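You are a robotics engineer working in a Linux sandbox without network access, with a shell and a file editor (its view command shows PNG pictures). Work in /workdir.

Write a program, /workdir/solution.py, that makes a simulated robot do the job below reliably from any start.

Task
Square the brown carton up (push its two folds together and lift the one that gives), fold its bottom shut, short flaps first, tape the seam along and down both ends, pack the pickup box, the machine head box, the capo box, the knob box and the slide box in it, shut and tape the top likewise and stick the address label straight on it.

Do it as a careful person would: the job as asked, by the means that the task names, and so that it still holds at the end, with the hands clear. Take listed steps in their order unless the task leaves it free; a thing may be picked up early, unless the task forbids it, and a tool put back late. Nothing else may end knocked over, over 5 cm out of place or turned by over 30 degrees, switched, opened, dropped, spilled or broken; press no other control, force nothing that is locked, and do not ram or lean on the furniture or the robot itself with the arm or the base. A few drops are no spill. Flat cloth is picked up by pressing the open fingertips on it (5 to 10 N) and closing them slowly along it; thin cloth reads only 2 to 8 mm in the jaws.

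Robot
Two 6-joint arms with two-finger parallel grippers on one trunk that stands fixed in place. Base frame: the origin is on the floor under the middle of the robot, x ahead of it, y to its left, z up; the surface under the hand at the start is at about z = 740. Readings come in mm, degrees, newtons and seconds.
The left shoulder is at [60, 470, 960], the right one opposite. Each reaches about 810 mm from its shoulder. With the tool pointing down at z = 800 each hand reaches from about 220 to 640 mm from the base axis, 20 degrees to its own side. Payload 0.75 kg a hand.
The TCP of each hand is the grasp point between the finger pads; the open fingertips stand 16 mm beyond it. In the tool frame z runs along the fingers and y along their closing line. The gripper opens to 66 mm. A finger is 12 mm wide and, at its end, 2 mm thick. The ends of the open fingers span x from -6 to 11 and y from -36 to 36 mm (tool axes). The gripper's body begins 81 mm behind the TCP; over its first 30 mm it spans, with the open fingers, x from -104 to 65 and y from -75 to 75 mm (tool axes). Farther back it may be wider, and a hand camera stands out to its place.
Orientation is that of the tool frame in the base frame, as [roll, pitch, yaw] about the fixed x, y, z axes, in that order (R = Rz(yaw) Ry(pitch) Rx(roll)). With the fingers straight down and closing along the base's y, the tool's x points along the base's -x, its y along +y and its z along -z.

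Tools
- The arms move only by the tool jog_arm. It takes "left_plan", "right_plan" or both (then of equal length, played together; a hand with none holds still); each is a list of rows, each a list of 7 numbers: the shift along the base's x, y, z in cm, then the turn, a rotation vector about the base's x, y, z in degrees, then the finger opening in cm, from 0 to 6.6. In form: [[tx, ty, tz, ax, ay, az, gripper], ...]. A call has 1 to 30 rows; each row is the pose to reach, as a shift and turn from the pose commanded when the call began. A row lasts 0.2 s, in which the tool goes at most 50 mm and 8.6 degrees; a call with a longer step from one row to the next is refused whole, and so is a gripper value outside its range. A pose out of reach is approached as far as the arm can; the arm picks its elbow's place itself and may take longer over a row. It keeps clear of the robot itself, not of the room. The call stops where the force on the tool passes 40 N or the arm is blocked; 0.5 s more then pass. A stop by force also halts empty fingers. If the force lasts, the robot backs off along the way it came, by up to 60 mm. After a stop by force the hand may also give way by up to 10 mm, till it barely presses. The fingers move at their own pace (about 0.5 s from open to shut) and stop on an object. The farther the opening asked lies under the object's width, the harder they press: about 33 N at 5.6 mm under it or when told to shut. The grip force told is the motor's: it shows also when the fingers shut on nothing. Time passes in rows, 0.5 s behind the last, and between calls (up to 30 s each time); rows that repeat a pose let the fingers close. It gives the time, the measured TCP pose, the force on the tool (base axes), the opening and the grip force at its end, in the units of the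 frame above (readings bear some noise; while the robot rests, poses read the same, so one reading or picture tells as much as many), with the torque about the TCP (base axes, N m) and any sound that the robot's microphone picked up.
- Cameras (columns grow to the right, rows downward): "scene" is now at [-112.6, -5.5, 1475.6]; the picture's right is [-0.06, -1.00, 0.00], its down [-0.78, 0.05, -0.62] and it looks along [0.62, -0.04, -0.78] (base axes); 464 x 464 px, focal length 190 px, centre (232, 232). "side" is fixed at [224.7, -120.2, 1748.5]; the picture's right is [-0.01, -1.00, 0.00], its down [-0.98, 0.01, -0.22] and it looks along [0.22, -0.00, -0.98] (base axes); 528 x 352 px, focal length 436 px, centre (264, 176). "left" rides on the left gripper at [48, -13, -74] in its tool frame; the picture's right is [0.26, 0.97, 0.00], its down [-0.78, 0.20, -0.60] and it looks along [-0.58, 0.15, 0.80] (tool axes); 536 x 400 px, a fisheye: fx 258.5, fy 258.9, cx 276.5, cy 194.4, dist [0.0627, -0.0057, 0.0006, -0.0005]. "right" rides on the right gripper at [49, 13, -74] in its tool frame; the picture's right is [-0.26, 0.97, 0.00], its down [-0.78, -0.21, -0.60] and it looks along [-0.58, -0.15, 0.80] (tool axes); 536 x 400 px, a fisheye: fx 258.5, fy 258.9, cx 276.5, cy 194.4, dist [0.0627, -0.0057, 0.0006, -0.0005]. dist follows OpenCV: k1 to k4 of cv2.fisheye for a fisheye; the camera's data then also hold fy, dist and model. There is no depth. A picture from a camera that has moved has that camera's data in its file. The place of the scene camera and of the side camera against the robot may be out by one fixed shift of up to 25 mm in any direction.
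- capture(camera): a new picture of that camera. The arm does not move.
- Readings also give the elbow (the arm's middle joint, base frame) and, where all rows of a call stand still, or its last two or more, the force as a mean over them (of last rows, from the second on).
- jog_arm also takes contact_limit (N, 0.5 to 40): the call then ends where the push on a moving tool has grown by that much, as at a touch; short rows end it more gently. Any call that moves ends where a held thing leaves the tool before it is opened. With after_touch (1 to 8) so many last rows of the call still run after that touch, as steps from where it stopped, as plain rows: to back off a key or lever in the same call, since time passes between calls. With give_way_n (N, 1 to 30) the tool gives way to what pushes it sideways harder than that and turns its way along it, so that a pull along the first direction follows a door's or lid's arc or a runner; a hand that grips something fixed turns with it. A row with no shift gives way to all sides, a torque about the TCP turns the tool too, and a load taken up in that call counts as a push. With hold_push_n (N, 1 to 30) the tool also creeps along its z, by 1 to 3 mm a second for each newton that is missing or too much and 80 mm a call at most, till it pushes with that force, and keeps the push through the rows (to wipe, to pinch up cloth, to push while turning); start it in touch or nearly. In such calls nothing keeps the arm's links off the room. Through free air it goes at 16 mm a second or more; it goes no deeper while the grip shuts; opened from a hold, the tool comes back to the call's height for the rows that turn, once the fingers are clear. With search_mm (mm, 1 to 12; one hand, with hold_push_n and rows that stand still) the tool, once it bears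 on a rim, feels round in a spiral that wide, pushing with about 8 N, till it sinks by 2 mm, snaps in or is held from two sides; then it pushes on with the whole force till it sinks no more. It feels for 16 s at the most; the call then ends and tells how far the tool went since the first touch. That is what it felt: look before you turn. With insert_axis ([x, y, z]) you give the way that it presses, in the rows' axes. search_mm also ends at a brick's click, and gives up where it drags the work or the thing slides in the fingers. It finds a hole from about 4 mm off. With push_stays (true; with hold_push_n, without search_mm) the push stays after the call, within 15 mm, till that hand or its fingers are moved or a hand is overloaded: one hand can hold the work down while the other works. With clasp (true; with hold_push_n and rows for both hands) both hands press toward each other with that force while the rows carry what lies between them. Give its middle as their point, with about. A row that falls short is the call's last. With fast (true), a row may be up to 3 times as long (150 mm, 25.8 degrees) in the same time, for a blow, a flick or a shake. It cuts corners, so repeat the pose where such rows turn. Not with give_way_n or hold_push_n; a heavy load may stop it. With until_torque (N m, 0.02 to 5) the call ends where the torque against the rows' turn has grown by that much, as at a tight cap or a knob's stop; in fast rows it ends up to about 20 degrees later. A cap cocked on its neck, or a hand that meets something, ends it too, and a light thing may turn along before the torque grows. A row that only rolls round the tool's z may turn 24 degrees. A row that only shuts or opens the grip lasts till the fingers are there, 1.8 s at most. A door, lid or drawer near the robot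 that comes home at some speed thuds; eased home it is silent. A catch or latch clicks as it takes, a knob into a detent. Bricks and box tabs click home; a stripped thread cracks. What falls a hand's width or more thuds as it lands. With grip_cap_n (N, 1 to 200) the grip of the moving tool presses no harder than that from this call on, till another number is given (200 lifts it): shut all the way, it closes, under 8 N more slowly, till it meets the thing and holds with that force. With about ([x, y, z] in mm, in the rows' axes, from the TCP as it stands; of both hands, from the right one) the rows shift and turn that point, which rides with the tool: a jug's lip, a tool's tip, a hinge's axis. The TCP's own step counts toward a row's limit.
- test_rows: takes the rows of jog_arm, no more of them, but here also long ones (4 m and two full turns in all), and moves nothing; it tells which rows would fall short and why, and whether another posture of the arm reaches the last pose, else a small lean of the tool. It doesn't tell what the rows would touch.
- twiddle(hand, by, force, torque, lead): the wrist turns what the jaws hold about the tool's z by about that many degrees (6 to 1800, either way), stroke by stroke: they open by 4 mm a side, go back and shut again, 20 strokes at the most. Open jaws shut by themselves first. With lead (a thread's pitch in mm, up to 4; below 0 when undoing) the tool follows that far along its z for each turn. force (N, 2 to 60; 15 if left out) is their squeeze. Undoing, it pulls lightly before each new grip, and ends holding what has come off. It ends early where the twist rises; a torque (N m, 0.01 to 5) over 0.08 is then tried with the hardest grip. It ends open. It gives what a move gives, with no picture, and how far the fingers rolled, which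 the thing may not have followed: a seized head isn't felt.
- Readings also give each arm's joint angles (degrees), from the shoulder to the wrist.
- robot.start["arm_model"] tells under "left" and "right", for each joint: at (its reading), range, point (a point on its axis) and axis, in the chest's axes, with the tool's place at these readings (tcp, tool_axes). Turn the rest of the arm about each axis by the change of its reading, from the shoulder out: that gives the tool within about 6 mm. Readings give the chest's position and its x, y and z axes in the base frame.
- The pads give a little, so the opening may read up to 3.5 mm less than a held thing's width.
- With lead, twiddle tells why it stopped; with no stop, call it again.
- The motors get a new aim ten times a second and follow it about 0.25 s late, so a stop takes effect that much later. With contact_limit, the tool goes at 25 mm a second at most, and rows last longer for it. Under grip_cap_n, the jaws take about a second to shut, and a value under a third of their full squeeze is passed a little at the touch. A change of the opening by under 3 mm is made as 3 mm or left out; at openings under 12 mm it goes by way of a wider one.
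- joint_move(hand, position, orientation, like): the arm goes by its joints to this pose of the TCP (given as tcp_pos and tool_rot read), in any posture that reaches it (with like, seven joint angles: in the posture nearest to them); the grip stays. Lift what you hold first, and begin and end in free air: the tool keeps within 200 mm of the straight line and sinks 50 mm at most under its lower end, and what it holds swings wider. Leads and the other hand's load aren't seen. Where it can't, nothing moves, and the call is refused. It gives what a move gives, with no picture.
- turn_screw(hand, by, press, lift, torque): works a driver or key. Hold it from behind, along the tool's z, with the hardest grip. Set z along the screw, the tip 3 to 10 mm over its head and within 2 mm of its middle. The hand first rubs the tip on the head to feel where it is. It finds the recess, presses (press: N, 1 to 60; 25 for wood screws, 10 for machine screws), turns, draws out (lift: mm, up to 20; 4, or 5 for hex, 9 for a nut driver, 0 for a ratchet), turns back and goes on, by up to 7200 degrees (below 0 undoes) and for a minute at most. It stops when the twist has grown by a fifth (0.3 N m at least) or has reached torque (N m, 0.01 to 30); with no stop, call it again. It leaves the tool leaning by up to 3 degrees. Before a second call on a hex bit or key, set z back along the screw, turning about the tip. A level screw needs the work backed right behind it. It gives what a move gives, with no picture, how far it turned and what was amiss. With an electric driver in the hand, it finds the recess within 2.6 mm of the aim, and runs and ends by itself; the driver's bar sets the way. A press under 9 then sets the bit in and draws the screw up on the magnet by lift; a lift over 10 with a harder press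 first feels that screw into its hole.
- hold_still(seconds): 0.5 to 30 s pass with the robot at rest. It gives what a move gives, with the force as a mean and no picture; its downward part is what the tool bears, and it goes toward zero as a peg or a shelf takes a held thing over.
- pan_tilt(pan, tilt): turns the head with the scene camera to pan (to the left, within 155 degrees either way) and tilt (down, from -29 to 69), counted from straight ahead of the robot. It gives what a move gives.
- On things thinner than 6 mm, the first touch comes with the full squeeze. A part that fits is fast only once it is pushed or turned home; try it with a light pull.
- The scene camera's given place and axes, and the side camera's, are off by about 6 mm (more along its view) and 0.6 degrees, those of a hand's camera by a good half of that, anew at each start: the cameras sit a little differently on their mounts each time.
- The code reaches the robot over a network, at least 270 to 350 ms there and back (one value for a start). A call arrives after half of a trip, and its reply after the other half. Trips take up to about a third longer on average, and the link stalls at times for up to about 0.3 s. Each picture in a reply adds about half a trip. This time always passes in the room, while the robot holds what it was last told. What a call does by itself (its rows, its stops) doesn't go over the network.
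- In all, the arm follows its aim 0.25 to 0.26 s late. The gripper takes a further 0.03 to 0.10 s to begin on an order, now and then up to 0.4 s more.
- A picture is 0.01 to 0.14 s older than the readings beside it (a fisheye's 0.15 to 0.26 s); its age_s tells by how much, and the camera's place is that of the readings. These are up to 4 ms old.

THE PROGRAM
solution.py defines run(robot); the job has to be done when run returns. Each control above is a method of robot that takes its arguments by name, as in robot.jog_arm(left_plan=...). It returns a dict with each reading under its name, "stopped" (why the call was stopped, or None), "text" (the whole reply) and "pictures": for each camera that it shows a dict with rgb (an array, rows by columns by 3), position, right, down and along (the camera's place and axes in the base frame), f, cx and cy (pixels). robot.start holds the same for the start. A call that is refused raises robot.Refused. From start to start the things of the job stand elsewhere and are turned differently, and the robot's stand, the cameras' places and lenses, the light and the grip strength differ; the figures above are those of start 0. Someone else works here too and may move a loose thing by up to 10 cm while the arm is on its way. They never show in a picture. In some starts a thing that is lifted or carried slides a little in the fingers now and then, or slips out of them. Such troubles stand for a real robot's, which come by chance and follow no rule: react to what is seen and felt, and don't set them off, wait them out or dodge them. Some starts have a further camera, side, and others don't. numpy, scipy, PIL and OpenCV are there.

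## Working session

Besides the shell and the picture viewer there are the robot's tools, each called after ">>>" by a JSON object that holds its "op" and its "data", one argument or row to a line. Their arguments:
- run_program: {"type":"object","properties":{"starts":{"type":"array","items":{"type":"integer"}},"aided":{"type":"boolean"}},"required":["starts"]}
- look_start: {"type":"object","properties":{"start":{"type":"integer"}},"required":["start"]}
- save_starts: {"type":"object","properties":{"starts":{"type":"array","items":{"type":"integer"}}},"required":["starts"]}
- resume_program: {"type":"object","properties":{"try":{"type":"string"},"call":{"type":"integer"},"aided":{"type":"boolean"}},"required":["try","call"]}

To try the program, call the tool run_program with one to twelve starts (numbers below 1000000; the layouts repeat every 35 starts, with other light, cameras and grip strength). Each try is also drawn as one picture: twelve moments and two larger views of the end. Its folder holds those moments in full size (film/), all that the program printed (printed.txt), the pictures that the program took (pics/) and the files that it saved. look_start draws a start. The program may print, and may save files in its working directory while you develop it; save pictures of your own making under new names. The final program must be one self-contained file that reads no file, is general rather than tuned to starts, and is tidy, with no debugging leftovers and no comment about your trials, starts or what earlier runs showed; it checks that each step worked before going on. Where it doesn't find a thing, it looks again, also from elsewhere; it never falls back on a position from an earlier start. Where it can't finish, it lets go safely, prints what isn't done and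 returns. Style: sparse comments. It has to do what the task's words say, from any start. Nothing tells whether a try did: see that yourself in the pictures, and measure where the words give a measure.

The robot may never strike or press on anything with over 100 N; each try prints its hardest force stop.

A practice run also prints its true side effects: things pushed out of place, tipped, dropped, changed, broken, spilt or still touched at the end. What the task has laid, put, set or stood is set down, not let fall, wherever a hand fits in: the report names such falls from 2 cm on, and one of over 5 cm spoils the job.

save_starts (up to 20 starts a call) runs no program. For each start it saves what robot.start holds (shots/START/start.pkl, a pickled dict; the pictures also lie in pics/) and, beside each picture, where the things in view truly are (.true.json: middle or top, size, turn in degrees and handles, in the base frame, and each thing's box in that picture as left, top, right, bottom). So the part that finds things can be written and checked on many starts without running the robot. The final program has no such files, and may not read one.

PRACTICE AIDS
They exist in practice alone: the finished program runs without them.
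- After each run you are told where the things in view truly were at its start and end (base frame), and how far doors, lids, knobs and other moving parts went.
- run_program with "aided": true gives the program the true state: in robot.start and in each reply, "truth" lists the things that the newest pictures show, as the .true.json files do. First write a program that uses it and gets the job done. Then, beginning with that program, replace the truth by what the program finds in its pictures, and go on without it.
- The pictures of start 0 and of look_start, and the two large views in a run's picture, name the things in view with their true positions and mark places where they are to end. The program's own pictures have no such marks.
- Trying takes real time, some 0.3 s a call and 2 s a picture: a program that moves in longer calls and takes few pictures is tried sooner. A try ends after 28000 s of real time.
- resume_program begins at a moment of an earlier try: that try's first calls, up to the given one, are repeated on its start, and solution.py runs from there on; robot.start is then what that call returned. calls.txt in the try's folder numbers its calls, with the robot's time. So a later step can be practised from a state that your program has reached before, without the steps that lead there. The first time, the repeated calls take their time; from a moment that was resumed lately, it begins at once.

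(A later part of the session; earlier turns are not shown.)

>>> {"op": "run_program", "data": {
  "starts": [0,2,3,4,6,8,13,26],
  "aided": true
}}

```text
start 0: the program ran to its end; ended at 2456 s after 1315 calls; force stops 1, the hardest at 40 N; side effects: none; picture: runs/082_start0/film.png
truly, at the start (base frame, mm): brown carton middle [449.0, -266.0, 742.0], turned -75.0 degrees; pickup box middle [291.0, 147.0, 759.0], turned 78.0 degrees; brown carton inside top [406.0, -277.0, 823.0], turned -75.0 degrees; machine head box middle [401.0, 160.0, 756.0], turned -11.0 degrees; capo box middle [385.0, 18.0, 753.0], turned -90.0 degrees; knob box middle [373.0, -95.0, 754.0], turned 180.0 degrees; slide box middle [606.0, -84.0, 756.0], turned -89.0 degrees; address label middle [538.0, 56.0, 815.0], turned -60.0 degrees; brown carton front bottom flap middle [361.0, -289.0, 742.0], turned to 0.0 degrees (shut 90.0, open 0.0); brown carton back bottom flap middle [401.0, -443.0, 751.0], turned to 0.0 degrees (shut 90.0, open 0.0); brown carton left bottom flap middle [354.0, -249.0, 748.0], turned to 0.0 degrees (shut 90.0, open 0.0); brown carton back wall middle [489.0, -420.0, 751.0], turned to 178.0 degrees (shut 90.0, open 0.0); brown carton left wall middle [439.0, -227.0, 748.0], turned to 2.0 degrees (shut 90.0, open 0.0); brown carton front top flap middle [537.0, -243.0, 742.0], turned to 0.0 degrees (shut 90.0, open 0.0); brown carton left top flap middle [523.0, -205.0, 748.0], turned to 0.0 degrees (shut 90.0, open 0.0); brown carton back top flap middle [578.0, -397.0, 751.0], turned to 0.0 degrees (shut 90.0, open 0.0)
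truly, at the end (base frame, mm): brown carton middle [457.0, -113.0, 792.0], turned -54.0 degrees; address label middle [357.0, -189.0, 845.0], turned -144.0 degrees; brown carton left top flap middle [346.0, -96.0, 839.0], turned to 89.8 degrees (shut 90.0, open 0.0); brown carton left wall middle [321.0, -64.0, 792.0], turned to 87.9 degrees (shut 90.0, open 0.0); brown carton front top flap middle [424.0, -136.0, 843.0], turned to 90.1 degrees (shut 90.0, open 0.0); brown carton back top flap middle [360.0, -189.0, 843.0], turned to 90.1 degrees (shut 90.0, open 0.0); label feeder middle [560.0, 69.0, 777.0], turned -61.0 degrees; red tape gun middle [469.0, -659.0, 769.0], turned 9.0 degrees; brown carton right top flap middle [438.0, -229.0, 839.0], turned to 89.8 degrees (shut 90.0, open 0.0); brown carton back wall middle [327.0, -213.0, 792.0], turned to 92.1 degrees (shut 90.0, open 0.0); brown carton right wall middle [463.0, -262.0, 792.0], turned to 87.9 degrees (shut 90.0, open 0.0)
truly, parts that move: brown carton front bottom flap turns from 90 (shut) to 0 (open) degrees: 0 at the start, -5.7 to 90.3 on the way, 90 at the end; brown carton back bottom flap turns from 90 (shut) to 0 (open) degrees: 0 at the start, -14.5 to 90.3 on the way, 90 at the end; brown carton left bottom flap turns from 90 (shut) to 0 (open) degrees: 0 at the start, 0 to 90 on the way, 89.7 at the end; brown carton back wall turns from 90 (shut) to 0 (open) degrees: 178 at the start, 77.7 to 178 on the way, 92.1 at the end; brown carton left wall turns from 90 (shut) to 0 (open) degrees: 2 at the start, 2 to 102.3 on the way, 87.9 at the end; brown carton front top flap turns from 90 (shut) to 0 (open) degrees: 0 at the start, -40.2 to 90.3 on the way, 90.1 at the end; brown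 carton left top flap turns from 90 (shut) to 0 (open) degrees: 0 at the start, 0 to 90 on the way, 89.8 at the end; brown carton back top flap turns from 90 (shut) to 0 (open) degrees: 0 at the start, -38.4 to 90.3 on the way, 90.1 at the end
trying again: the left arm can't work at [ 495. -112.  769.]
trying again: the left arm can't work at [ 494. -111.  769.]
trying again: the left arm can't work at [410. -33. 862.]
trying again: the left arm can't work at [ 494. -112.  769.]
trying again: the left arm can't work at [ 495. -112.  769.]
trying again: the left arm can't work at [ 495. -112.  769.]
trying again: the left arm can't work at [ 495. -111.  769.]
trying again: the carton isn't to be seen
trying again: stopped in row 4 (right hand): the force on the tool passed its limit at 40 N (the readings are from after the stop); the commanded pose is now the measured one
not made sure: the tape down the ends

start 2: the program ran to its end; ended at 670 s after 337 calls; force stops 6, the hardest at 58 N; side effects: none; picture: runs/082_start2/film.png
truly, at the start (base frame, mm): brown carton middle [412.0, -52.0, 742.0], turned -85.0 degrees; pickup box middle [314.0, 264.0, 759.0], turned -20.0 degrees; brown carton inside top [368.0, -56.0, 823.0], turned -85.0 degrees; machine head box middle [439.0, 281.0, 756.0], turned 37.0 degrees; capo box middle [366.0, 119.0, 753.0], turned 6.0 degrees; knob box middle [666.0, 139.0, 754.0], turned -137.0 degrees; slide box middle [536.0, 142.0, 756.0], turned -150.0 degrees; address label middle [584.0, 273.0, 815.0], turned -98.0 degrees; brown carton front bottom flap middle [321.0, -60.0, 742.0], turned to 0.0 degrees (shut 90.0, open 0.0); brown carton left bottom flap middle [322.0, -19.0, 748.0],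 turned to 0.0 degrees (shut 90.0, open 0.0); brown carton back bottom flap middle [334.0, -219.0, 751.0], turned to 0.0 degrees (shut 90.0, open 0.0); brown carton left wall middle [409.0, -12.0, 748.0], turned to 2.0 degrees (shut 90.0, open 0.0); brown carton back wall middle [425.0, -212.0, 751.0], turned to 178.0 degrees (shut 90.0, open 0.0); label feeder middle [609.0, 269.0, 777.0], turned -98.0 degrees; brown carton front top flap middle [503.0, -45.0, 742.0], turned to 0.0 degrees (shut 90.0, open 0.0); brown carton left top flap middle [496.0, -5.0, 748.0], turned to 0.0 degrees (shut 90.0, open 0.0)
truly, at the end (base frame, mm): brown carton middle [368.0, -75.0, 742.0], turned -104.0 degrees; pickup box middle [314.0, 264.0, 759.0], turned -20.0 degrees; brown carton inside top [325.0, -64.0, 823.0], turned -104.0 degrees; machine head box middle [412.0, 317.0, 756.0], turned 0.0 degrees; capo box middle [322.0, 359.0, 753.0], turned 30.0 degrees; knob box middle [610.0, 170.0, 754.0], turned -138.0 degrees; slide box middle [536.0, 142.0, 756.0], turned -150.0 degrees; address label middle [584.0, 273.0, 815.0], turned -98.0 degrees; brown carton left wall middle [378.0, -37.0, 748.0], turned to 2.0 degrees (shut 90.0, open 0.0); brown carton left bottom flap middle [293.0, -15.0, 748.0], turned to 0.0 degrees (shut 90.0, open 0.0); brown carton left top flap middle [463.0, -58.0, 748.0], turned to 0.0 degrees (shut 90.0, open 0.0); brown carton front bottom flap middle [280.0, -53.0, 742.0], turned to 0.1 degrees (shut 90.0, open 0.0); brown carton front top flap middle [457.0, -98.0, 742.0], turned to 0.0 degrees (shut 90.0, open 0.0); label feeder middle [609.0, 269.0, 777.0], turned -98.0 degrees; red tape gun middle [414.0, -452.0, 769.0], turned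 9.0 degrees; brown carton back wall middle [328.0, -230.0, 751.0], turned to 178.0 degrees (shut 90.0, open 0.0)
truly, parts that move: brown carton front bottom flap turns from 90 (shut) to 0 (open) degrees: 0 at the start, 0 to 0.1 on the way, 0.1 at the end; brown carton left bottom flap turns from 90 (shut) to 0 (open) degrees: 0 at the start, 0 to 0 on the way, 0 at the end; brown carton back bottom flap turns from 90 (shut) to 0 (open) degrees: 0 at the start, 0 to 0 on the way, 0 at the end; brown carton left wall turns from 90 (shut) to 0 (open) degrees: 2 at the start, 2 to 2 on the way, 2 at the end; brown carton back wall turns from 90 (shut) to 0 (open) degrees: 178 at the start, 178 to 178 on the way, 178 at the end; brown carton front top flap turns from 90 (shut) to 0 (open) degrees: 0 at the start, 0 to 0 on the way, 0 at the end; brown carton left top flap turns from 90 (shut) to 0 (open) degrees: 0 at the start, 0 to 0 on the way, 0 at the end; brown carton right bottom flap turns from 90 (shut) to 0 (open) degrees: -0 at the start, -0 to 0.1 on the way, 0 at the end
trying again: stopped in row 7 (right hand): the force on the tool passed its limit at 58 N (the readings are from after the stop); the commanded pose is now the measured one
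trying again: stopped in row 8 (right hand): the force on the tool passed its limit at 47 N (the readings are from after the stop); the commanded pose is now the measured one
trying again: stopped in row 8 (right hand): the force on the tool passed its limit at 56 N (the readings are from after the stop); the commanded pose is now the measured one
trying again: stopped in row 7 (right hand): the force on the tool passed its limit at 48 N (the readings are from after the stop); the commanded pose is now the measured one
trying again: stopped in row 7 (right hand): the force on the tool passed its limit at 57 N (the readings are from after the stop); the commanded pose is now the measured one
trying again: stopped in row 7 (right hand): the force on the tool passed its limit at 47 N (the readings are from after the stop); the commanded pose is now the measured one
trying again: the right arm can't work at [ 292. -390.  831.]
trying again: the right arm can't work at [ 292. -390.  831.]
trying again: the right arm can't work at [ 292. -390.  831.]
trying again: the right arm can't work at [ 292. -390.  831.]
TROUBLE 2 the carton doesn't square up

start 3: the program ran to its end; ended at 1022 s after 505 calls; force stops 0; side effects: none; picture: runs/082_start3/film.png
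truly, at the start (base frame, mm): brown carton middle [428.0, -295.0, 742.0], turned -90.0 degrees; pickup box middle [332.0, 25.0, 759.0], turned -36.0 degrees; brown carton inside top [384.0, -295.0, 823.0], turned -90.0 degrees; machine head box middle [425.0, 101.0, 756.0], turned 89.0 degrees; capo box middle [350.0, -109.0, 753.0], turned -120.0 degrees; knob box middle [346.0, 160.0, 754.0], turned 94.0 degrees; slide box middle [463.0, -110.0, 756.0], turned 166.0 degrees; address label middle [527.0, 24.0, 815.0], turned -93.0 degrees; label feeder middle [553.0, 22.0, 777.0], turned -93.0 degrees; brown carton left wall middle [428.0, -255.0, 748.0], turned to 2.0 degrees (shut 90.0, open 0.0); brown carton left bottom flap middle [340.0, -256.0, 748.0], turned to 0.0 degrees (shut 90.0, open 0.0); brown carton front bottom flap middle [337.0, -296.0, 742.0], turned to 0.0 degrees (shut 90.0, open 0.0); brown carton back wall middle [429.0, -455.0, 751.0], turned to 178.0 degrees (shut 90.0, open 0.0); brown carton back bottom flap middle [338.0, -456.0, 751.0], turned to 0.0 degrees (shut 90.0, open 0.0); brown carton left top flap middle [515.0, -254.0, 748.0], turned to 0.0 degrees (shut 90.0, open 0.0); brown carton front top flap middle [519.0, -294.0, 742.0], turned to 0.0 degrees (shut 90.0, open 0.0)
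truly, at the end (base frame, mm): brown carton middle [326.0, -224.0, 871.0], turned -26.0 degrees; pickup box middle [374.0, 355.0, 759.0], turned 180.0 degrees; brown carton inside top [362.0, -150.0, 916.0], turned -26.0 degrees; machine head box middle [371.0, 267.0, 756.0], turned 0.0 degrees; capo box middle [432.0, 190.0, 753.0], turned -30.0 degrees; knob box middle [346.0, 160.0, 754.0], turned 94.0 degrees; slide box middle [417.0, 115.0, 756.0], turned 1.0 degrees; address label middle [527.0, 24.0, 815.0], turned -93.0 degrees; brown carton left bottom flap middle [289.0, -128.0, 955.0], turned to 25.9 degrees (shut 90.0, open 0.0); brown carton left wall middle [278.0, -115.0, 871.0], turned to 67.4 degrees (shut 90.0, open 0.0); brown carton front bottom flap middle [323.0, -229.0, 962.0], turned to -8.6 degrees (shut 90.0, open 0.0); brown carton left top flap middle [278.0, -115.0, 784.0], turned to 0.4 degrees (shut 90.0, open 0.0); brown carton back bottom flap middle [447.0, -114.0, 963.0], turned to -0.3 degrees (shut 90.0, open 0.0); brown carton right bottom flap middle [495.0, -223.0, 959.0], turned to -0.0 degrees (shut 90.0, open 0.0); brown carton back wall middle [447.0, -115.0, 871.0], turned to 112.6 degrees (shut 90.0, open 0.0); brown carton front top flap middle [326.0, -223.0, 780.0], turned to 0.9 degrees (shut 90.0, open 0.0)
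truly, parts that move: brown carton left wall turns from 90 (shut) to 0 (open) degrees: 2 at the start, 2 to 98.5 on the way, 67.4 at the end; brown carton left bottom flap turns from 90 (shut) to 0 (open) degrees: 0 at the start, 0 to 56.3 on the way, 25.9 at the end; brown carton front bottom flap turns from 90 (shut) to 0 (open) degrees: 0 at the start, -10.1 to 0.6 on the way, -8.6 at the end; brown carton back wall turns from 90 (shut) to 0 (open) degrees: 178 at the start, 81.5 to 178 on the way, 112.6 at the end; brown carton back bottom flap turns from 90 (shut) to 0 (open) degrees: 0 at the start, -8 to 0.2 on the way, -0.3 at the end; brown carton left top flap turns from 90 (shut) to 0 (open) degrees: 0 at the start, 0 to 0.4 on the way, 0.4 at the end; brown carton front top flap turns from 90 (shut) to 0 (open) degrees: 0 at the start, 0 to 1.6 on the way, 0.9 at the end; brown carton back top flap turns from 90 (shut) to 0 (open) degrees: 0 at the start, 0 to 1.2 on the way, 0.9 at the end
trying again: the left arm can't work at [502. -69. 769.]
trying again: the left arm can't work at [503. -69. 769.]
trying again: the left arm can't work at [492. -51. 769.]
trying again: the left arm can't work at [492. -51. 769.]
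trying again: the carton isn't to be seen
trying again: the right arm can't work at [ 494. -330.  917.]
trying again: the right arm can't work at [ 494. -330.  917.]
trying again: the right arm can't work at [ 494. -330.  917.]
trying again: the right arm can't work at [ 494. -330.  917.]
trying again: the right arm can't work at [ 494. -330.  917.]
TROUBLE 4 the flaps don't stay folded

start 4: the program ran to its end; ended at 774 s after 409 calls; force stops 0; side effects: none; picture: runs/082_start4/film.png
truly, at the start (base frame, mm): pickup box middle [352.0, 203.0, 759.0], turned 32.0 degrees; brown carton inside top [436.0, -222.0, 823.0], turned -81.0 degrees; machine head box middle [473.0, 198.0, 756.0], turned -23.0 degrees; capo box middle [355.0, 30.0, 753.0], turned -7.0 degrees; knob box middle [429.0, -33.0, 754.0], turned 178.0 degrees; slide box middle [665.0, -127.0, 756.0], turned -1.0 degrees; address label middle [584.0, 133.0, 815.0], turned -90.0 degrees; brown carton front bottom flap middle [390.0, -229.0, 742.0], turned to 0.0 degrees (shut 90.0, open 0.0); brown carton left bottom flap middle [388.0, -189.0, 748.0], turned to 0.0 degrees (shut 90.0, open 0.0); brown carton left wall middle [474.0, -175.0, 748.0], turned to 2.0 degrees (shut 90.0, open 0.0); brown carton back bottom flap middle [415.0, -387.0, 751.0], turned to 0.0 degrees (shut 90.0, open 0.0); brown carton back wall middle [505.0, -373.0, 751.0], turned to 178.0 degrees (shut 90.0, open 0.0); brown carton left top flap middle [561.0, -162.0, 748.0], turned to 0.0 degrees (shut 90.0, open 0.0); brown carton front top flap middle [571.0, -201.0, 742.0], turned to 0.0 degrees (shut 90.0, open 0.0); brown carton back top flap middle [595.0, -359.0, 751.0], turned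 to 0.0 degrees (shut 90.0, open 0.0); red tape gun middle [499.0, -593.0, 769.0], turned 13.0 degrees
truly, at the end (base frame, mm): brown carton middle [363.0, -271.0, 743.0], turned -55.0 degrees; pickup box middle [352.0, 203.0, 759.0], turned 32.0 degrees; machine head box middle [375.0, 295.0, 756.0], turned 0.0 degrees; capo box middle [451.0, 238.0, 753.0], turned -180.0 degrees; knob box middle [375.0, 371.0, 754.0], turned -180.0 degrees; slide box middle [524.0, 281.0, 756.0], turned 90.0 degrees; address label middle [584.0, 133.0, 815.0], turned -90.0 degrees; brown carton back bottom flap middle [307.0, -341.0, 914.0], turned to -9.4 degrees (shut 90.0, open 0.0); brown carton back wall middle [381.0, -289.0, 905.0], turned to 99.1 degrees (shut 90.0, open 0.0); brown carton right bottom flap middle [370.0, -430.0, 826.0], turned to -0.0 degrees (shut 90.0, open 0.0); brown carton right wall middle [441.0, -380.0, 824.0], turned to 80.9 degrees (shut 90.0, open 0.0); brown carton back top flap middle [456.0, -237.0, 903.0], turned to -0.6 degrees (shut 90.0, open 0.0); brown carton right top flap middle [514.0, -331.0, 821.0], turned to -1.1 degrees (shut 90.0, open 0.0); brown carton left bottom flap middle [250.0, -244.0, 823.0], turned to 35.1 degrees (shut 90.0, open 0.0); red tape gun middle [499.0, -593.0, 769.0], turned 13.0 degrees; brown carton left top flap middle [375.0, -131.0, 822.0], turned to 1.2 degrees (shut 90.0, open 0.0)
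truly, parts that move: brown carton front bottom flap turns from 90 (shut) to 0 (open) degrees: 0 at the start, -3.7 to 0.3 on the way, -3.7 at the end; brown carton left bottom flap turns from 90 (shut) to 0 (open) degrees: 0 at the start, 0 to 90.6 on the way, 35.1 at the end; brown carton left wall turns from 90 (shut) to 0 (open) degrees: 2 at the start, 2 to 121.9 on the way, 80.9 at the end; brown carton back bottom flap turns from 90 (shut) to 0 (open) degrees: 0 at the start, -24.6 to 1.9 on the way, -9.4 at the end; brown carton back wall turns from 90 (shut) to 0 (open) degrees: 178 at the start, 58.1 to 178 on the way, 99.1 at the end; brown carton left top flap turns from 90 (shut) to 0 (open) degrees: 0 at the start, 0 to 3 on the way, 1.2 at the end; brown carton front top flap turns from 90 (shut) to 0 (open) degrees: 0 at the start, 0 to 1.6 on the way, 1.6 at the end; brown carton back top flap turns from 90 (shut) to 0 (open) degrees: 0 at the start, -0.8 to 0 on the way, -0.6 at the end
trying again: the left arm can't work at [430.  57. 862.]
trying again: the left arm can't work at [430.  57. 862.]
trying again: the left arm can't work at [430.  57. 862.]
trying again: the left arm can't work at [430.  57. 862.]
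TROUBLE 3 the carton isn't stood on end

start 6: the program ran to its end; ended at 2216 s after 1238 calls; force stops 0; side effects: none; picture: runs/082_start6/film.png
truly, at the start (base frame, mm): pickup box middle [347.0, 170.0, 759.0], turned 134.0 degrees; brown carton inside top [455.0, -326.0, 823.0], turned -78.0 degrees; machine head box middle [464.0, 0.0, 756.0], turned -170.0 degrees; capo box middle [384.0, -96.0, 753.0], turned -2.0 degrees; knob box middle [505.0, -86.0, 754.0], turned 161.0 degrees; slide box middle [605.0, -95.0, 756.0], turned 0.0 degrees; address label middle [594.0, 35.0, 815.0], turned -79.0 degrees; brown carton left bottom flap middle [405.0, -296.0, 748.0], turned to 0.0 degrees (shut 90.0, open 0.0); brown carton front bottom flap middle [410.0, -336.0, 742.0], turned to 0.0 degrees (shut 90.0, open 0.0); machine head middle [404.0, 588.0, 765.0], turned 0.0 degrees; machine head middle [348.0, 588.0, 765.0], turned 0.0 degrees; brown carton left wall middle [491.0, -278.0, 748.0], turned to 2.0 degrees (shut 90.0, open 0.0); machine head middle [404.0, 693.0, 765.0], turned 0.0 degrees; machine head middle [348.0, 693.0, 765.0], turned 0.0 degrees; brown carton back bottom flap middle [443.0, -493.0, 751.0], turned to 0.0 degrees (shut 90.0, open 0.0); brown carton back wall middle [533.0, -473.0, 751.0], turned to 178.0 degrees (shut 90.0, open 0.0)
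truly, at the end (base frame, mm): brown carton middle [436.0, -137.0, 792.0], turned -55.0 degrees; address label middle [332.0, -211.0, 845.0], turned -146.0 degrees; brown carton right top flap middle [416.0, -251.0, 839.0], turned to 89.9 degrees (shut 90.0, open 0.0); brown carton left top flap middle [323.0, -118.0, 839.0], turned to 89.9 degrees (shut 90.0, open 0.0); brown carton left wall middle [299.0, -85.0, 792.0], turned to 89.7 degrees (shut 90.0, open 0.0); brown carton back top flap middle [336.0, -209.0, 843.0], turned to 90.2 degrees (shut 90.0, open 0.0); brown carton right wall middle [440.0, -284.0, 792.0], turned to 89.7 degrees (shut 90.0, open 0.0); brown carton front top flap middle [403.0, -161.0, 843.0], turned to 90.1 degrees (shut 90.0, open 0.0); brown carton back wall middle [303.0, -232.0, 792.0], turned to 90.3 degrees (shut 90.0, open 0.0); label feeder middle [619.0, 40.0, 777.0], turned -79.0 degrees
truly, parts that move: brown carton left bottom flap turns from 90 (shut) to 0 (open) degrees: 0 at the start, 0 to 90 on the way, 89.7 at the end; brown carton front bottom flap turns from 90 (shut) to 0 (open) degrees: 0 at the start, -3.5 to 90.3 on the way, 90 at the end; brown carton left wall turns from 90 (shut) to 0 (open) degrees: 2 at the start, 2 to 130.9 on the way, 89.7 at the end; brown carton back bottom flap turns from 90 (shut) to 0 (open) degrees: 0 at the start, -2.4 to 90.3 on the way, 90 at the end; brown carton back wall turns from 90 (shut) to 0 (open) degrees: 178 at the start, 49.1 to 178 on the way, 90.3 at the end; brown carton left top flap turns from 90 (shut) to 0 (open) degrees: 0 at the start, 0 to 93.4 on the way, 89.9 at the end; brown carton front top flap turns from 90 (shut) to 0 (open) degrees: 0 at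 the start, -39 to 90.3 on the way, 90.1 at the end; brown carton back top flap turns from 90 (shut) to 0 (open) degrees: 0 at the start, -35.4 to 90.5 on the way, 90.2 at the end
trying again: the left arm can't work at [ 449. -105.  769.]
trying again: the left arm can't work at [ 450. -105.  769.]

start 8: the program ran to its end; ended at 803 s after 468 calls; force stops 0; side effects: none; picture: runs/082_start8/film.png
truly, at the start (base frame, mm): brown carton middle [431.0, -95.0, 742.0], turned -79.0 degrees; pickup box middle [341.0, 294.0, 759.0], turned -59.0 degrees; brown carton inside top [388.0, -104.0, 823.0], turned -79.0 degrees; machine head box middle [438.0, 252.0, 756.0], turned -81.0 degrees; capo box middle [321.0, 92.0, 753.0], turned 88.0 degrees; knob box middle [442.0, 117.0, 754.0], turned 174.0 degrees; slide box middle [591.0, 120.0, 756.0], turned 82.0 degrees; address label middle [547.0, 245.0, 815.0], turned -81.0 degrees; brown carton left bottom flap middle [338.0, -73.0, 748.0], turned to 0.0 degrees (shut 90.0, open 0.0); brown carton front bottom flap middle [342.0, -113.0, 742.0], turned to 0.0 degrees (shut 90.0, open 0.0); brown carton left wall middle [423.0, -56.0, 748.0], turned to 2.0 degrees (shut 90.0, open 0.0); brown carton back bottom flap middle [374.0, -270.0, 751.0], turned to 0.0 degrees (shut 90.0, open 0.0); brown carton left top flap middle [509.0, -39.0, 748.0], turned to 0.0 degrees (shut 90.0, open 0.0); brown carton back wall middle [463.0, -252.0, 751.0], turned to 178.0 degrees (shut 90.0, open 0.0); brown carton front top flap middle [521.0, -77.0, 742.0], turned to 0.0 degrees (shut 90.0, open 0.0); label feeder middle [573.0, 249.0, 777.0], turned -81.0 degrees
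truly, at the end (base frame, mm): brown carton middle [306.0, -232.0, 871.0], turned -60.0 degrees; pickup box middle [341.0, 294.0, 759.0], turned -59.0 degrees; brown carton inside top [377.0, -191.0, 916.0], turned -60.0 degrees; machine head box middle [438.0, 252.0, 756.0], turned -81.0 degrees; capo box middle [359.0, 190.0, 753.0], turned 150.0 degrees; knob box middle [419.0, 340.0, 754.0], turned 31.0 degrees; slide box middle [361.0, 384.0, 756.0], turned 31.0 degrees; address label middle [547.0, 245.0, 815.0], turned -81.0 degrees; brown carton right bottom flap middle [421.0, -263.0, 919.0], turned to 88.7 degrees (shut 90.0, open 0.0); brown carton front bottom flap middle [334.0, -216.0, 947.0], turned to 52.9 degrees (shut 90.0, open 0.0); brown carton right wall middle [440.0, -299.0, 871.0], turned to 87.6 degrees (shut 90.0, open 0.0); brown carton left wall middle [317.0, -88.0, 871.0], turned to 87.6 degrees (shut 90.0, open 0.0); brown carton left bottom flap middle [336.0, -124.0, 919.0], turned to 88.8 degrees (shut 90.0, open 0.0); brown carton back bottom flap middle [426.0, -170.0, 951.0], turned to 45.6 degrees (shut 90.0, open 0.0); brown carton left top flap middle [317.0, -88.0, 784.0], turned to 0.0 degrees (shut 90.0, open 0.0); label feeder middle [573.0, 249.0, 777.0], turned -81.0 degrees
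truly, parts that move: brown carton left bottom flap turns from 90 (shut) to 0 (open) degrees: 0 at the start, 0 to 91.7 on the way, 88.8 at the end; brown carton front bottom flap turns from 90 (shut) to 0 (open) degrees: 0 at the start, -3.6 to 90.3 on the way, 52.9 at the end; brown carton left wall turns from 90 (shut) to 0 (open) degrees: 2 at the start, 2 to 91.6 on the way, 87.6 at the end; brown carton back bottom flap turns from 90 (shut) to 0 (open) degrees: 0 at the start, -3.3 to 90.3 on the way, 45.6 at the end; brown carton left top flap turns from 90 (shut) to 0 (open) degrees: 0 at the start, 0 to 0 on the way, 0 at the end; brown carton back wall turns from 90 (shut) to 0 (open) degrees: 178 at the start, 88.4 to 178 on the way, 92.4 at the end; brown carton front top flap turns from 90 (shut) to 0 (open) degrees: 0 at the start, 0 to 6.3 on the way, 3.2 at the end; brown carton back top flap turns from 90 (shut) to 0 (open) degrees: 0 at the start, 0 to 2.2 on the way, 2 at the end
trying again: the right arm can't work at [ 546. -512.  989.]
trying again: the right arm can't work at [ 546. -512.  989.]
trying again: the right arm can't work at [ 546. -512.  989.]
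trying again: the right arm can't work at [ 546. -512.  989.]
trying again: the tape doesn't take
trying again: the right arm can't work at [ 546. -512.  989.]
trying again: the right arm can't work at [ 546. -512.  989.]
trying again: the right arm can't work at [ 546. -512.  989.]
trying again: the right arm can't work at [ 546. -512.  989.]
trying again: the tape doesn't take
trying again: the right arm can't work at [ 546. -512.  989.]
trying again: the right arm can't work at [ 546. -512.  989.]
trying again: the right arm can't work at [ 546. -512.  989.]
trying again: the right arm can't work at [ 546. -512.  989.]
trying again: the tape doesn't take
trying again: the right arm can't work at [ 546. -512.  989.]
trying again: the right arm can't work at [ 546. -512.  989.]
trying again: the right arm can't work at [ 546. -512.  989.]
trying again: the right arm can't work at [ 546. -512.  989.]
trying again: the tape doesn't take
trying again: the right arm can't work at [ 546. -512.  989.]
trying again: the right arm can't work at [ 546. -512.  989.]
trying again: the right arm can't work at [ 546. -512.  989.]
trying again: the right arm can't work at [ 546. -512.  989.]
trying again: the tape doesn't take
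TROUBLE 5 the seam isn't taped

start 13: the program ran to its end; ended at 1241 s after 656 calls; force stops 0; side effects: none; picture: runs/082_start13/film.png
truly, at the start (base frame, mm): pickup box middle [351.0, 77.0, 759.0], turned -50.0 degrees; brown carton inside top [425.0, -235.0, 823.0], turned -80.0 degrees; machine head box middle [483.0, 89.0, 756.0], turned 179.0 degrees; capo box middle [464.0, 222.0, 753.0], turned -45.0 degrees; knob box middle [445.0, -37.0, 754.0], turned 57.0 degrees; slide box middle [669.0, -123.0, 756.0], turned -25.0 degrees; address label middle [609.0, 91.0, 815.0], turned -121.0 degrees; brown carton front bottom flap middle [379.0, -242.0, 742.0], turned to 0.0 degrees (shut 90.0, open 0.0); brown carton left bottom flap middle [376.0, -202.0, 748.0], turned to 0.0 degrees (shut 90.0, open 0.0); brown carton back bottom flap middle [406.0, -400.0, 751.0], turned to 0.0 degrees (shut 90.0, open 0.0); brown carton left wall middle [462.0, -187.0, 748.0], turned to 2.0 degrees (shut 90.0, open 0.0); brown carton back wall middle [496.0, -385.0, 751.0], turned to 178.0 degrees (shut 90.0, open 0.0); brown carton front top flap middle [559.0, -212.0, 742.0], turned to 0.0 degrees (shut 90.0, open 0.0); brown carton left top flap middle [548.0, -173.0, 748.0], turned to 0.0 degrees (shut 90.0, open 0.0); brown carton back top flap middle [586.0, -369.0, 751.0], turned to 0.0 degrees (shut 90.0, open 0.0); red tape gun middle [506.0, -615.0, 769.0], turned -9.0 degrees
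truly, at the end (base frame, mm): brown carton middle [403.0, -175.0, 905.0], turned -52.0 degrees; pickup box middle [382.0, 266.0, 759.0], turned -180.0 degrees; brown carton inside top [438.0, -147.0, 824.0], turned -52.0 degrees; machine head box middle [381.0, 352.0, 756.0], turned 179.0 degrees; capo box middle [464.0, 222.0, 753.0], turned -45.0 degrees; knob box middle [369.0, 177.0, 754.0], turned 49.0 degrees; slide box middle [488.0, 296.0, 756.0], turned -180.0 degrees; address label middle [609.0, 91.0, 815.0], turned -121.0 degrees; brown carton front top flap middle [330.0, -230.0, 905.0], turned to 1.0 degrees (shut 90.0, open 0.0); brown carton right top flap middle [409.0, -327.0, 824.0], turned to -0.0 degrees (shut 90.0, open 0.0); brown carton right wall middle [479.0, -273.0, 824.0], turned to 88.0 degrees (shut 90.0, open 0.0); brown carton front bottom flap middle [443.0, -143.0, 865.0], turned to 89.7 degrees (shut 90.0, open 0.0); brown carton right bottom flap middle [491.0, -212.0, 822.0], turned to 89.7 degrees (shut 90.0, open 0.0); brown carton left wall middle [330.0, -80.0, 823.0], turned to 88.0 degrees (shut 90.0, open 0.0); brown carton left bottom flap middle [392.0, -84.0, 825.0], turned to 89.7 degrees (shut 90.0, open 0.0); brown carton back top flap middle [333.0, -235.0, 743.0], turned to 1.3 degrees (shut 90.0, open 0.0)
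truly, parts that move: brown carton front bottom flap turns from 90 (shut) to 0 (open) degrees: 0 at the start, -4.6 to 90.3 on the way, 89.7 at the end; brown carton left bottom flap turns from 90 (shut) to 0 (open) degrees: 0 at the start, 0 to 91.2 on the way, 89.7 at the end; brown carton back bottom flap turns from 90 (shut) to 0 (open) degrees: 0 at the start, -12.9 to 90.3 on the way, 89.5 at the end; brown carton left wall turns from 90 (shut) to 0 (open) degrees: 2 at the start, 2 to 93 on the way, 88 at the end; brown carton back wall turns from 90 (shut) to 0 (open) degrees: 178 at the start, 87 to 178 on the way, 92 at the end; brown carton front top flap turns from 90 (shut) to 0 (open) degrees: 0 at the start, 0 to 7.4 on the way, 1 at the end; brown carton left top flap turns from 90 (shut) to 0 (open) degrees: 0 at the start, 0 to 1.9 on the way, 1.4 at the end; brown carton back top flap turns from 90 (shut) to 0 (open) degrees: 0 at the start, 0 to 4.9 on the way, 1.3 at the end
trying again: the carton isn't to be seen
trying again: the carton isn't to be seen
trying again: the carton isn't to be seen
trying again: the carton isn't to be seen
trying again: the carton isn't to be seen
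TROUBLE 6 the carton isn't turned over

start 26: the program ran to its end; ended at 586 s after 323 calls; force stops 0; side effects: none; picture: runs/082_start26/film.png
truly, at the start (base frame, mm): pickup box middle [303.0, 52.0, 759.0], turned -8.0 degrees; brown carton inside top [365.0, -330.0, 823.0], turned -90.0 degrees; machine head box middle [420.0, -19.0, 756.0], turned -99.0 degrees; capo box middle [320.0, -138.0, 753.0], turned -2.0 degrees; knob box middle [470.0, -165.0, 754.0], turned -99.0 degrees; slide box middle [635.0, -149.0, 756.0], turned 179.0 degrees; address label middle [520.0, -30.0, 815.0], turned -90.0 degrees; machine head middle [354.0, 538.0, 765.0], turned 0.0 degrees; machine head middle [354.0, 643.0, 765.0], turned 0.0 degrees; machine head middle [298.0, 538.0, 765.0], turned 0.0 degrees; machine head middle [298.0, 643.0, 765.0], turned 0.0 degrees; brown carton left bottom flap middle [323.0, -290.0, 748.0], turned to 0.0 degrees (shut 90.0, open 0.0); brown carton front bottom flap middle [319.0, -330.0, 742.0], turned to 0.0 degrees (shut 90.0, open 0.0); brown carton left wall middle [410.0, -290.0, 748.0], turned to 2.0 degrees (shut 90.0, open 0.0); bass neck middle [568.0, 518.0, 752.0], turned -90.0 degrees; brown carton back bottom flap middle [319.0, -490.0, 751.0], turned to 0.0 degrees (shut 90.0, open 0.0)
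truly, at the end (base frame, mm): brown carton middle [385.0, -259.0, 742.0], turned -96.0 degrees; pickup box middle [349.0, 266.0, 759.0], turned 90.0 degrees; brown carton inside top [340.0, -254.0, 823.0], turned -96.0 degrees; machine head box middle [275.0, 194.0, 756.0], turned -91.0 degrees; capo box middle [318.0, 355.0, 753.0], turned 180.0 degrees; knob box middle [303.0, 101.0, 754.0], turned -150.0 degrees; slide box middle [364.0, 147.0, 756.0], turned -118.0 degrees; address label middle [520.0, -30.0, 815.0], turned -90.0 degrees; brown carton back wall middle [369.0, -400.0, 819.0], turned to 152.6 degrees (shut 90.0, open 0.0); brown carton back bottom flap middle [279.0, -390.0, 819.0], turned to 0.0 degrees (shut 90.0, open 0.0); brown carton back top flap middle [460.0, -410.0, 819.0], turned to 0.0 degrees (shut 90.0, open 0.0); brown carton right wall middle [364.0, -450.0, 779.0], turned to 27.4 degrees (shut 90.0, open 0.0); brown carton right bottom flap middle [277.0, -440.0, 779.0], turned to -0.0 degrees (shut 90.0, open 0.0); brown carton right top flap middle [451.0, -459.0, 779.0], turned to -0.0 degrees (shut 90.0, open 0.0); label feeder middle [546.0, -30.0, 777.0], turned -90.0 degrees; brown carton left wall middle [390.0, -209.0, 782.0], turned to 27.4 degrees (shut 90.0, open 0.0)
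truly, parts that move: brown carton left bottom flap turns from 90 (shut) to 0 (open) degrees: 0 at the start, 0 to 0 on the way, 0 at the end; brown carton front bottom flap turns from 90 (shut) to 0 (open) degrees: 0 at the start, 0 to 0.1 on the way, 0.1 at the end; brown carton left wall turns from 90 (shut) to 0 (open) degrees: 2 at the start, 2 to 88.1 on the way, 27.4 at the end; brown carton back bottom flap turns from 90 (shut) to 0 (open) degrees: 0 at the start, 0 to 0 on the way, 0 at the end; brown carton back wall turns from 90 (shut) to 0 (open) degrees: 178 at the start, 91.9 to 178 on the way, 152.6 at the end; brown carton left top flap turns from 90 (shut) to 0 (open) degrees: 0 at the start, 0 to 0 on the way, 0 at the end; brown carton front top flap turns from 90 (shut) to 0 (open) degrees: 0 at the start, 0 to 0.1 on the way, 0.1 at the end; brown carton back top flap turns from 90 (shut) to 0 (open) degrees: 0 at the start, 0 to 0 on the way, 0 at the end
trying again: the left arm can't work at [ 397. -103.  769.]
trying again: the left arm can't work at [ 397. -103.  769.]
trying again: the left arm can't work at [ 397. -103.  769.]
trying again: the left arm can't work at [ 397. -103.  769.]
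trying again: the left arm can't work at [ 398. -103.  769.]
trying again: the left arm can't work at [ 398. -103.  769.]
trying again: the left arm can't work at [ 397. -103.  769.]
trying again: the left arm can't work at [ 397. -103.  769.]
trying again: the left arm can't work at [ 397. -103.  769.]
TROUBLE 2 the carton doesn't square up
```

```bash
cd /workdir; ls; ls runs | tail -20; wc -l dev/*.py
```

```text
__pycache__
dev
pics
runs
shots
solution.py
start0
v
074_start26
074_start3
075_start13
075_start22
075_start26
075_start3
076_start22
077_start22
078_start22
079_start22
080_start22
081_start22
082_start0
082_start13
082_start2
082_start26
082_start3
082_start4
082_start6
082_start8
   107 dev/aid.py
   593 dev/base.py
    24 dev/cam.py
    15 dev/cart.py
     8 dev/ck.py
    22 dev/clasp.py
    35 dev/col.py
   529 dev/core.py
    10 dev/dbg.py
    49 dev/dry.py
   483 dev/eyes.py
    24 dev/f1.py
     6 dev/f2.py
     8 dev/f3.py
    17 dev/f4.py
    19 dev/feas.py
     1 dev/first.py
    52 dev/flap.py
     8 dev/gp.py
    15 dev/gunlib.py
    15 dev/gunpos.py
     4 dev/head.py
   817 dev/job.py
    32 dev/kin.py
    30 dev/lay.py
    48 dev/lib0.py
    13 dev/main.py
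    18 dev/mont.py
    12 dev/off.py
    17 dev/ortho.py
    18 dev/pic.py
   269 dev/plans.py
    47 dev/rp.py
   160 dev/sight.py
    51 dev/stub.py
     4 dev/t1.py
     4 dev/t2.py
    12 dev/t3.py
    12 dev/t4.py
     5 dev/t5.py
    29 dev/t6.py
    90 dev/things.py
    15 dev/tidy.py
    10 dev/v1.py
    48 dev/v2.py
    17 dev/v3.py
    21 dev/v4.py
    14 dev/v5.py
    12 dev/v6.py
    21 dev/v7.py
     6 dev/v8.py
    10 dev/v9.py
    10 dev/x1.py
    18 dev/x2.py
     1 dev/x3.py
  3935 total
```

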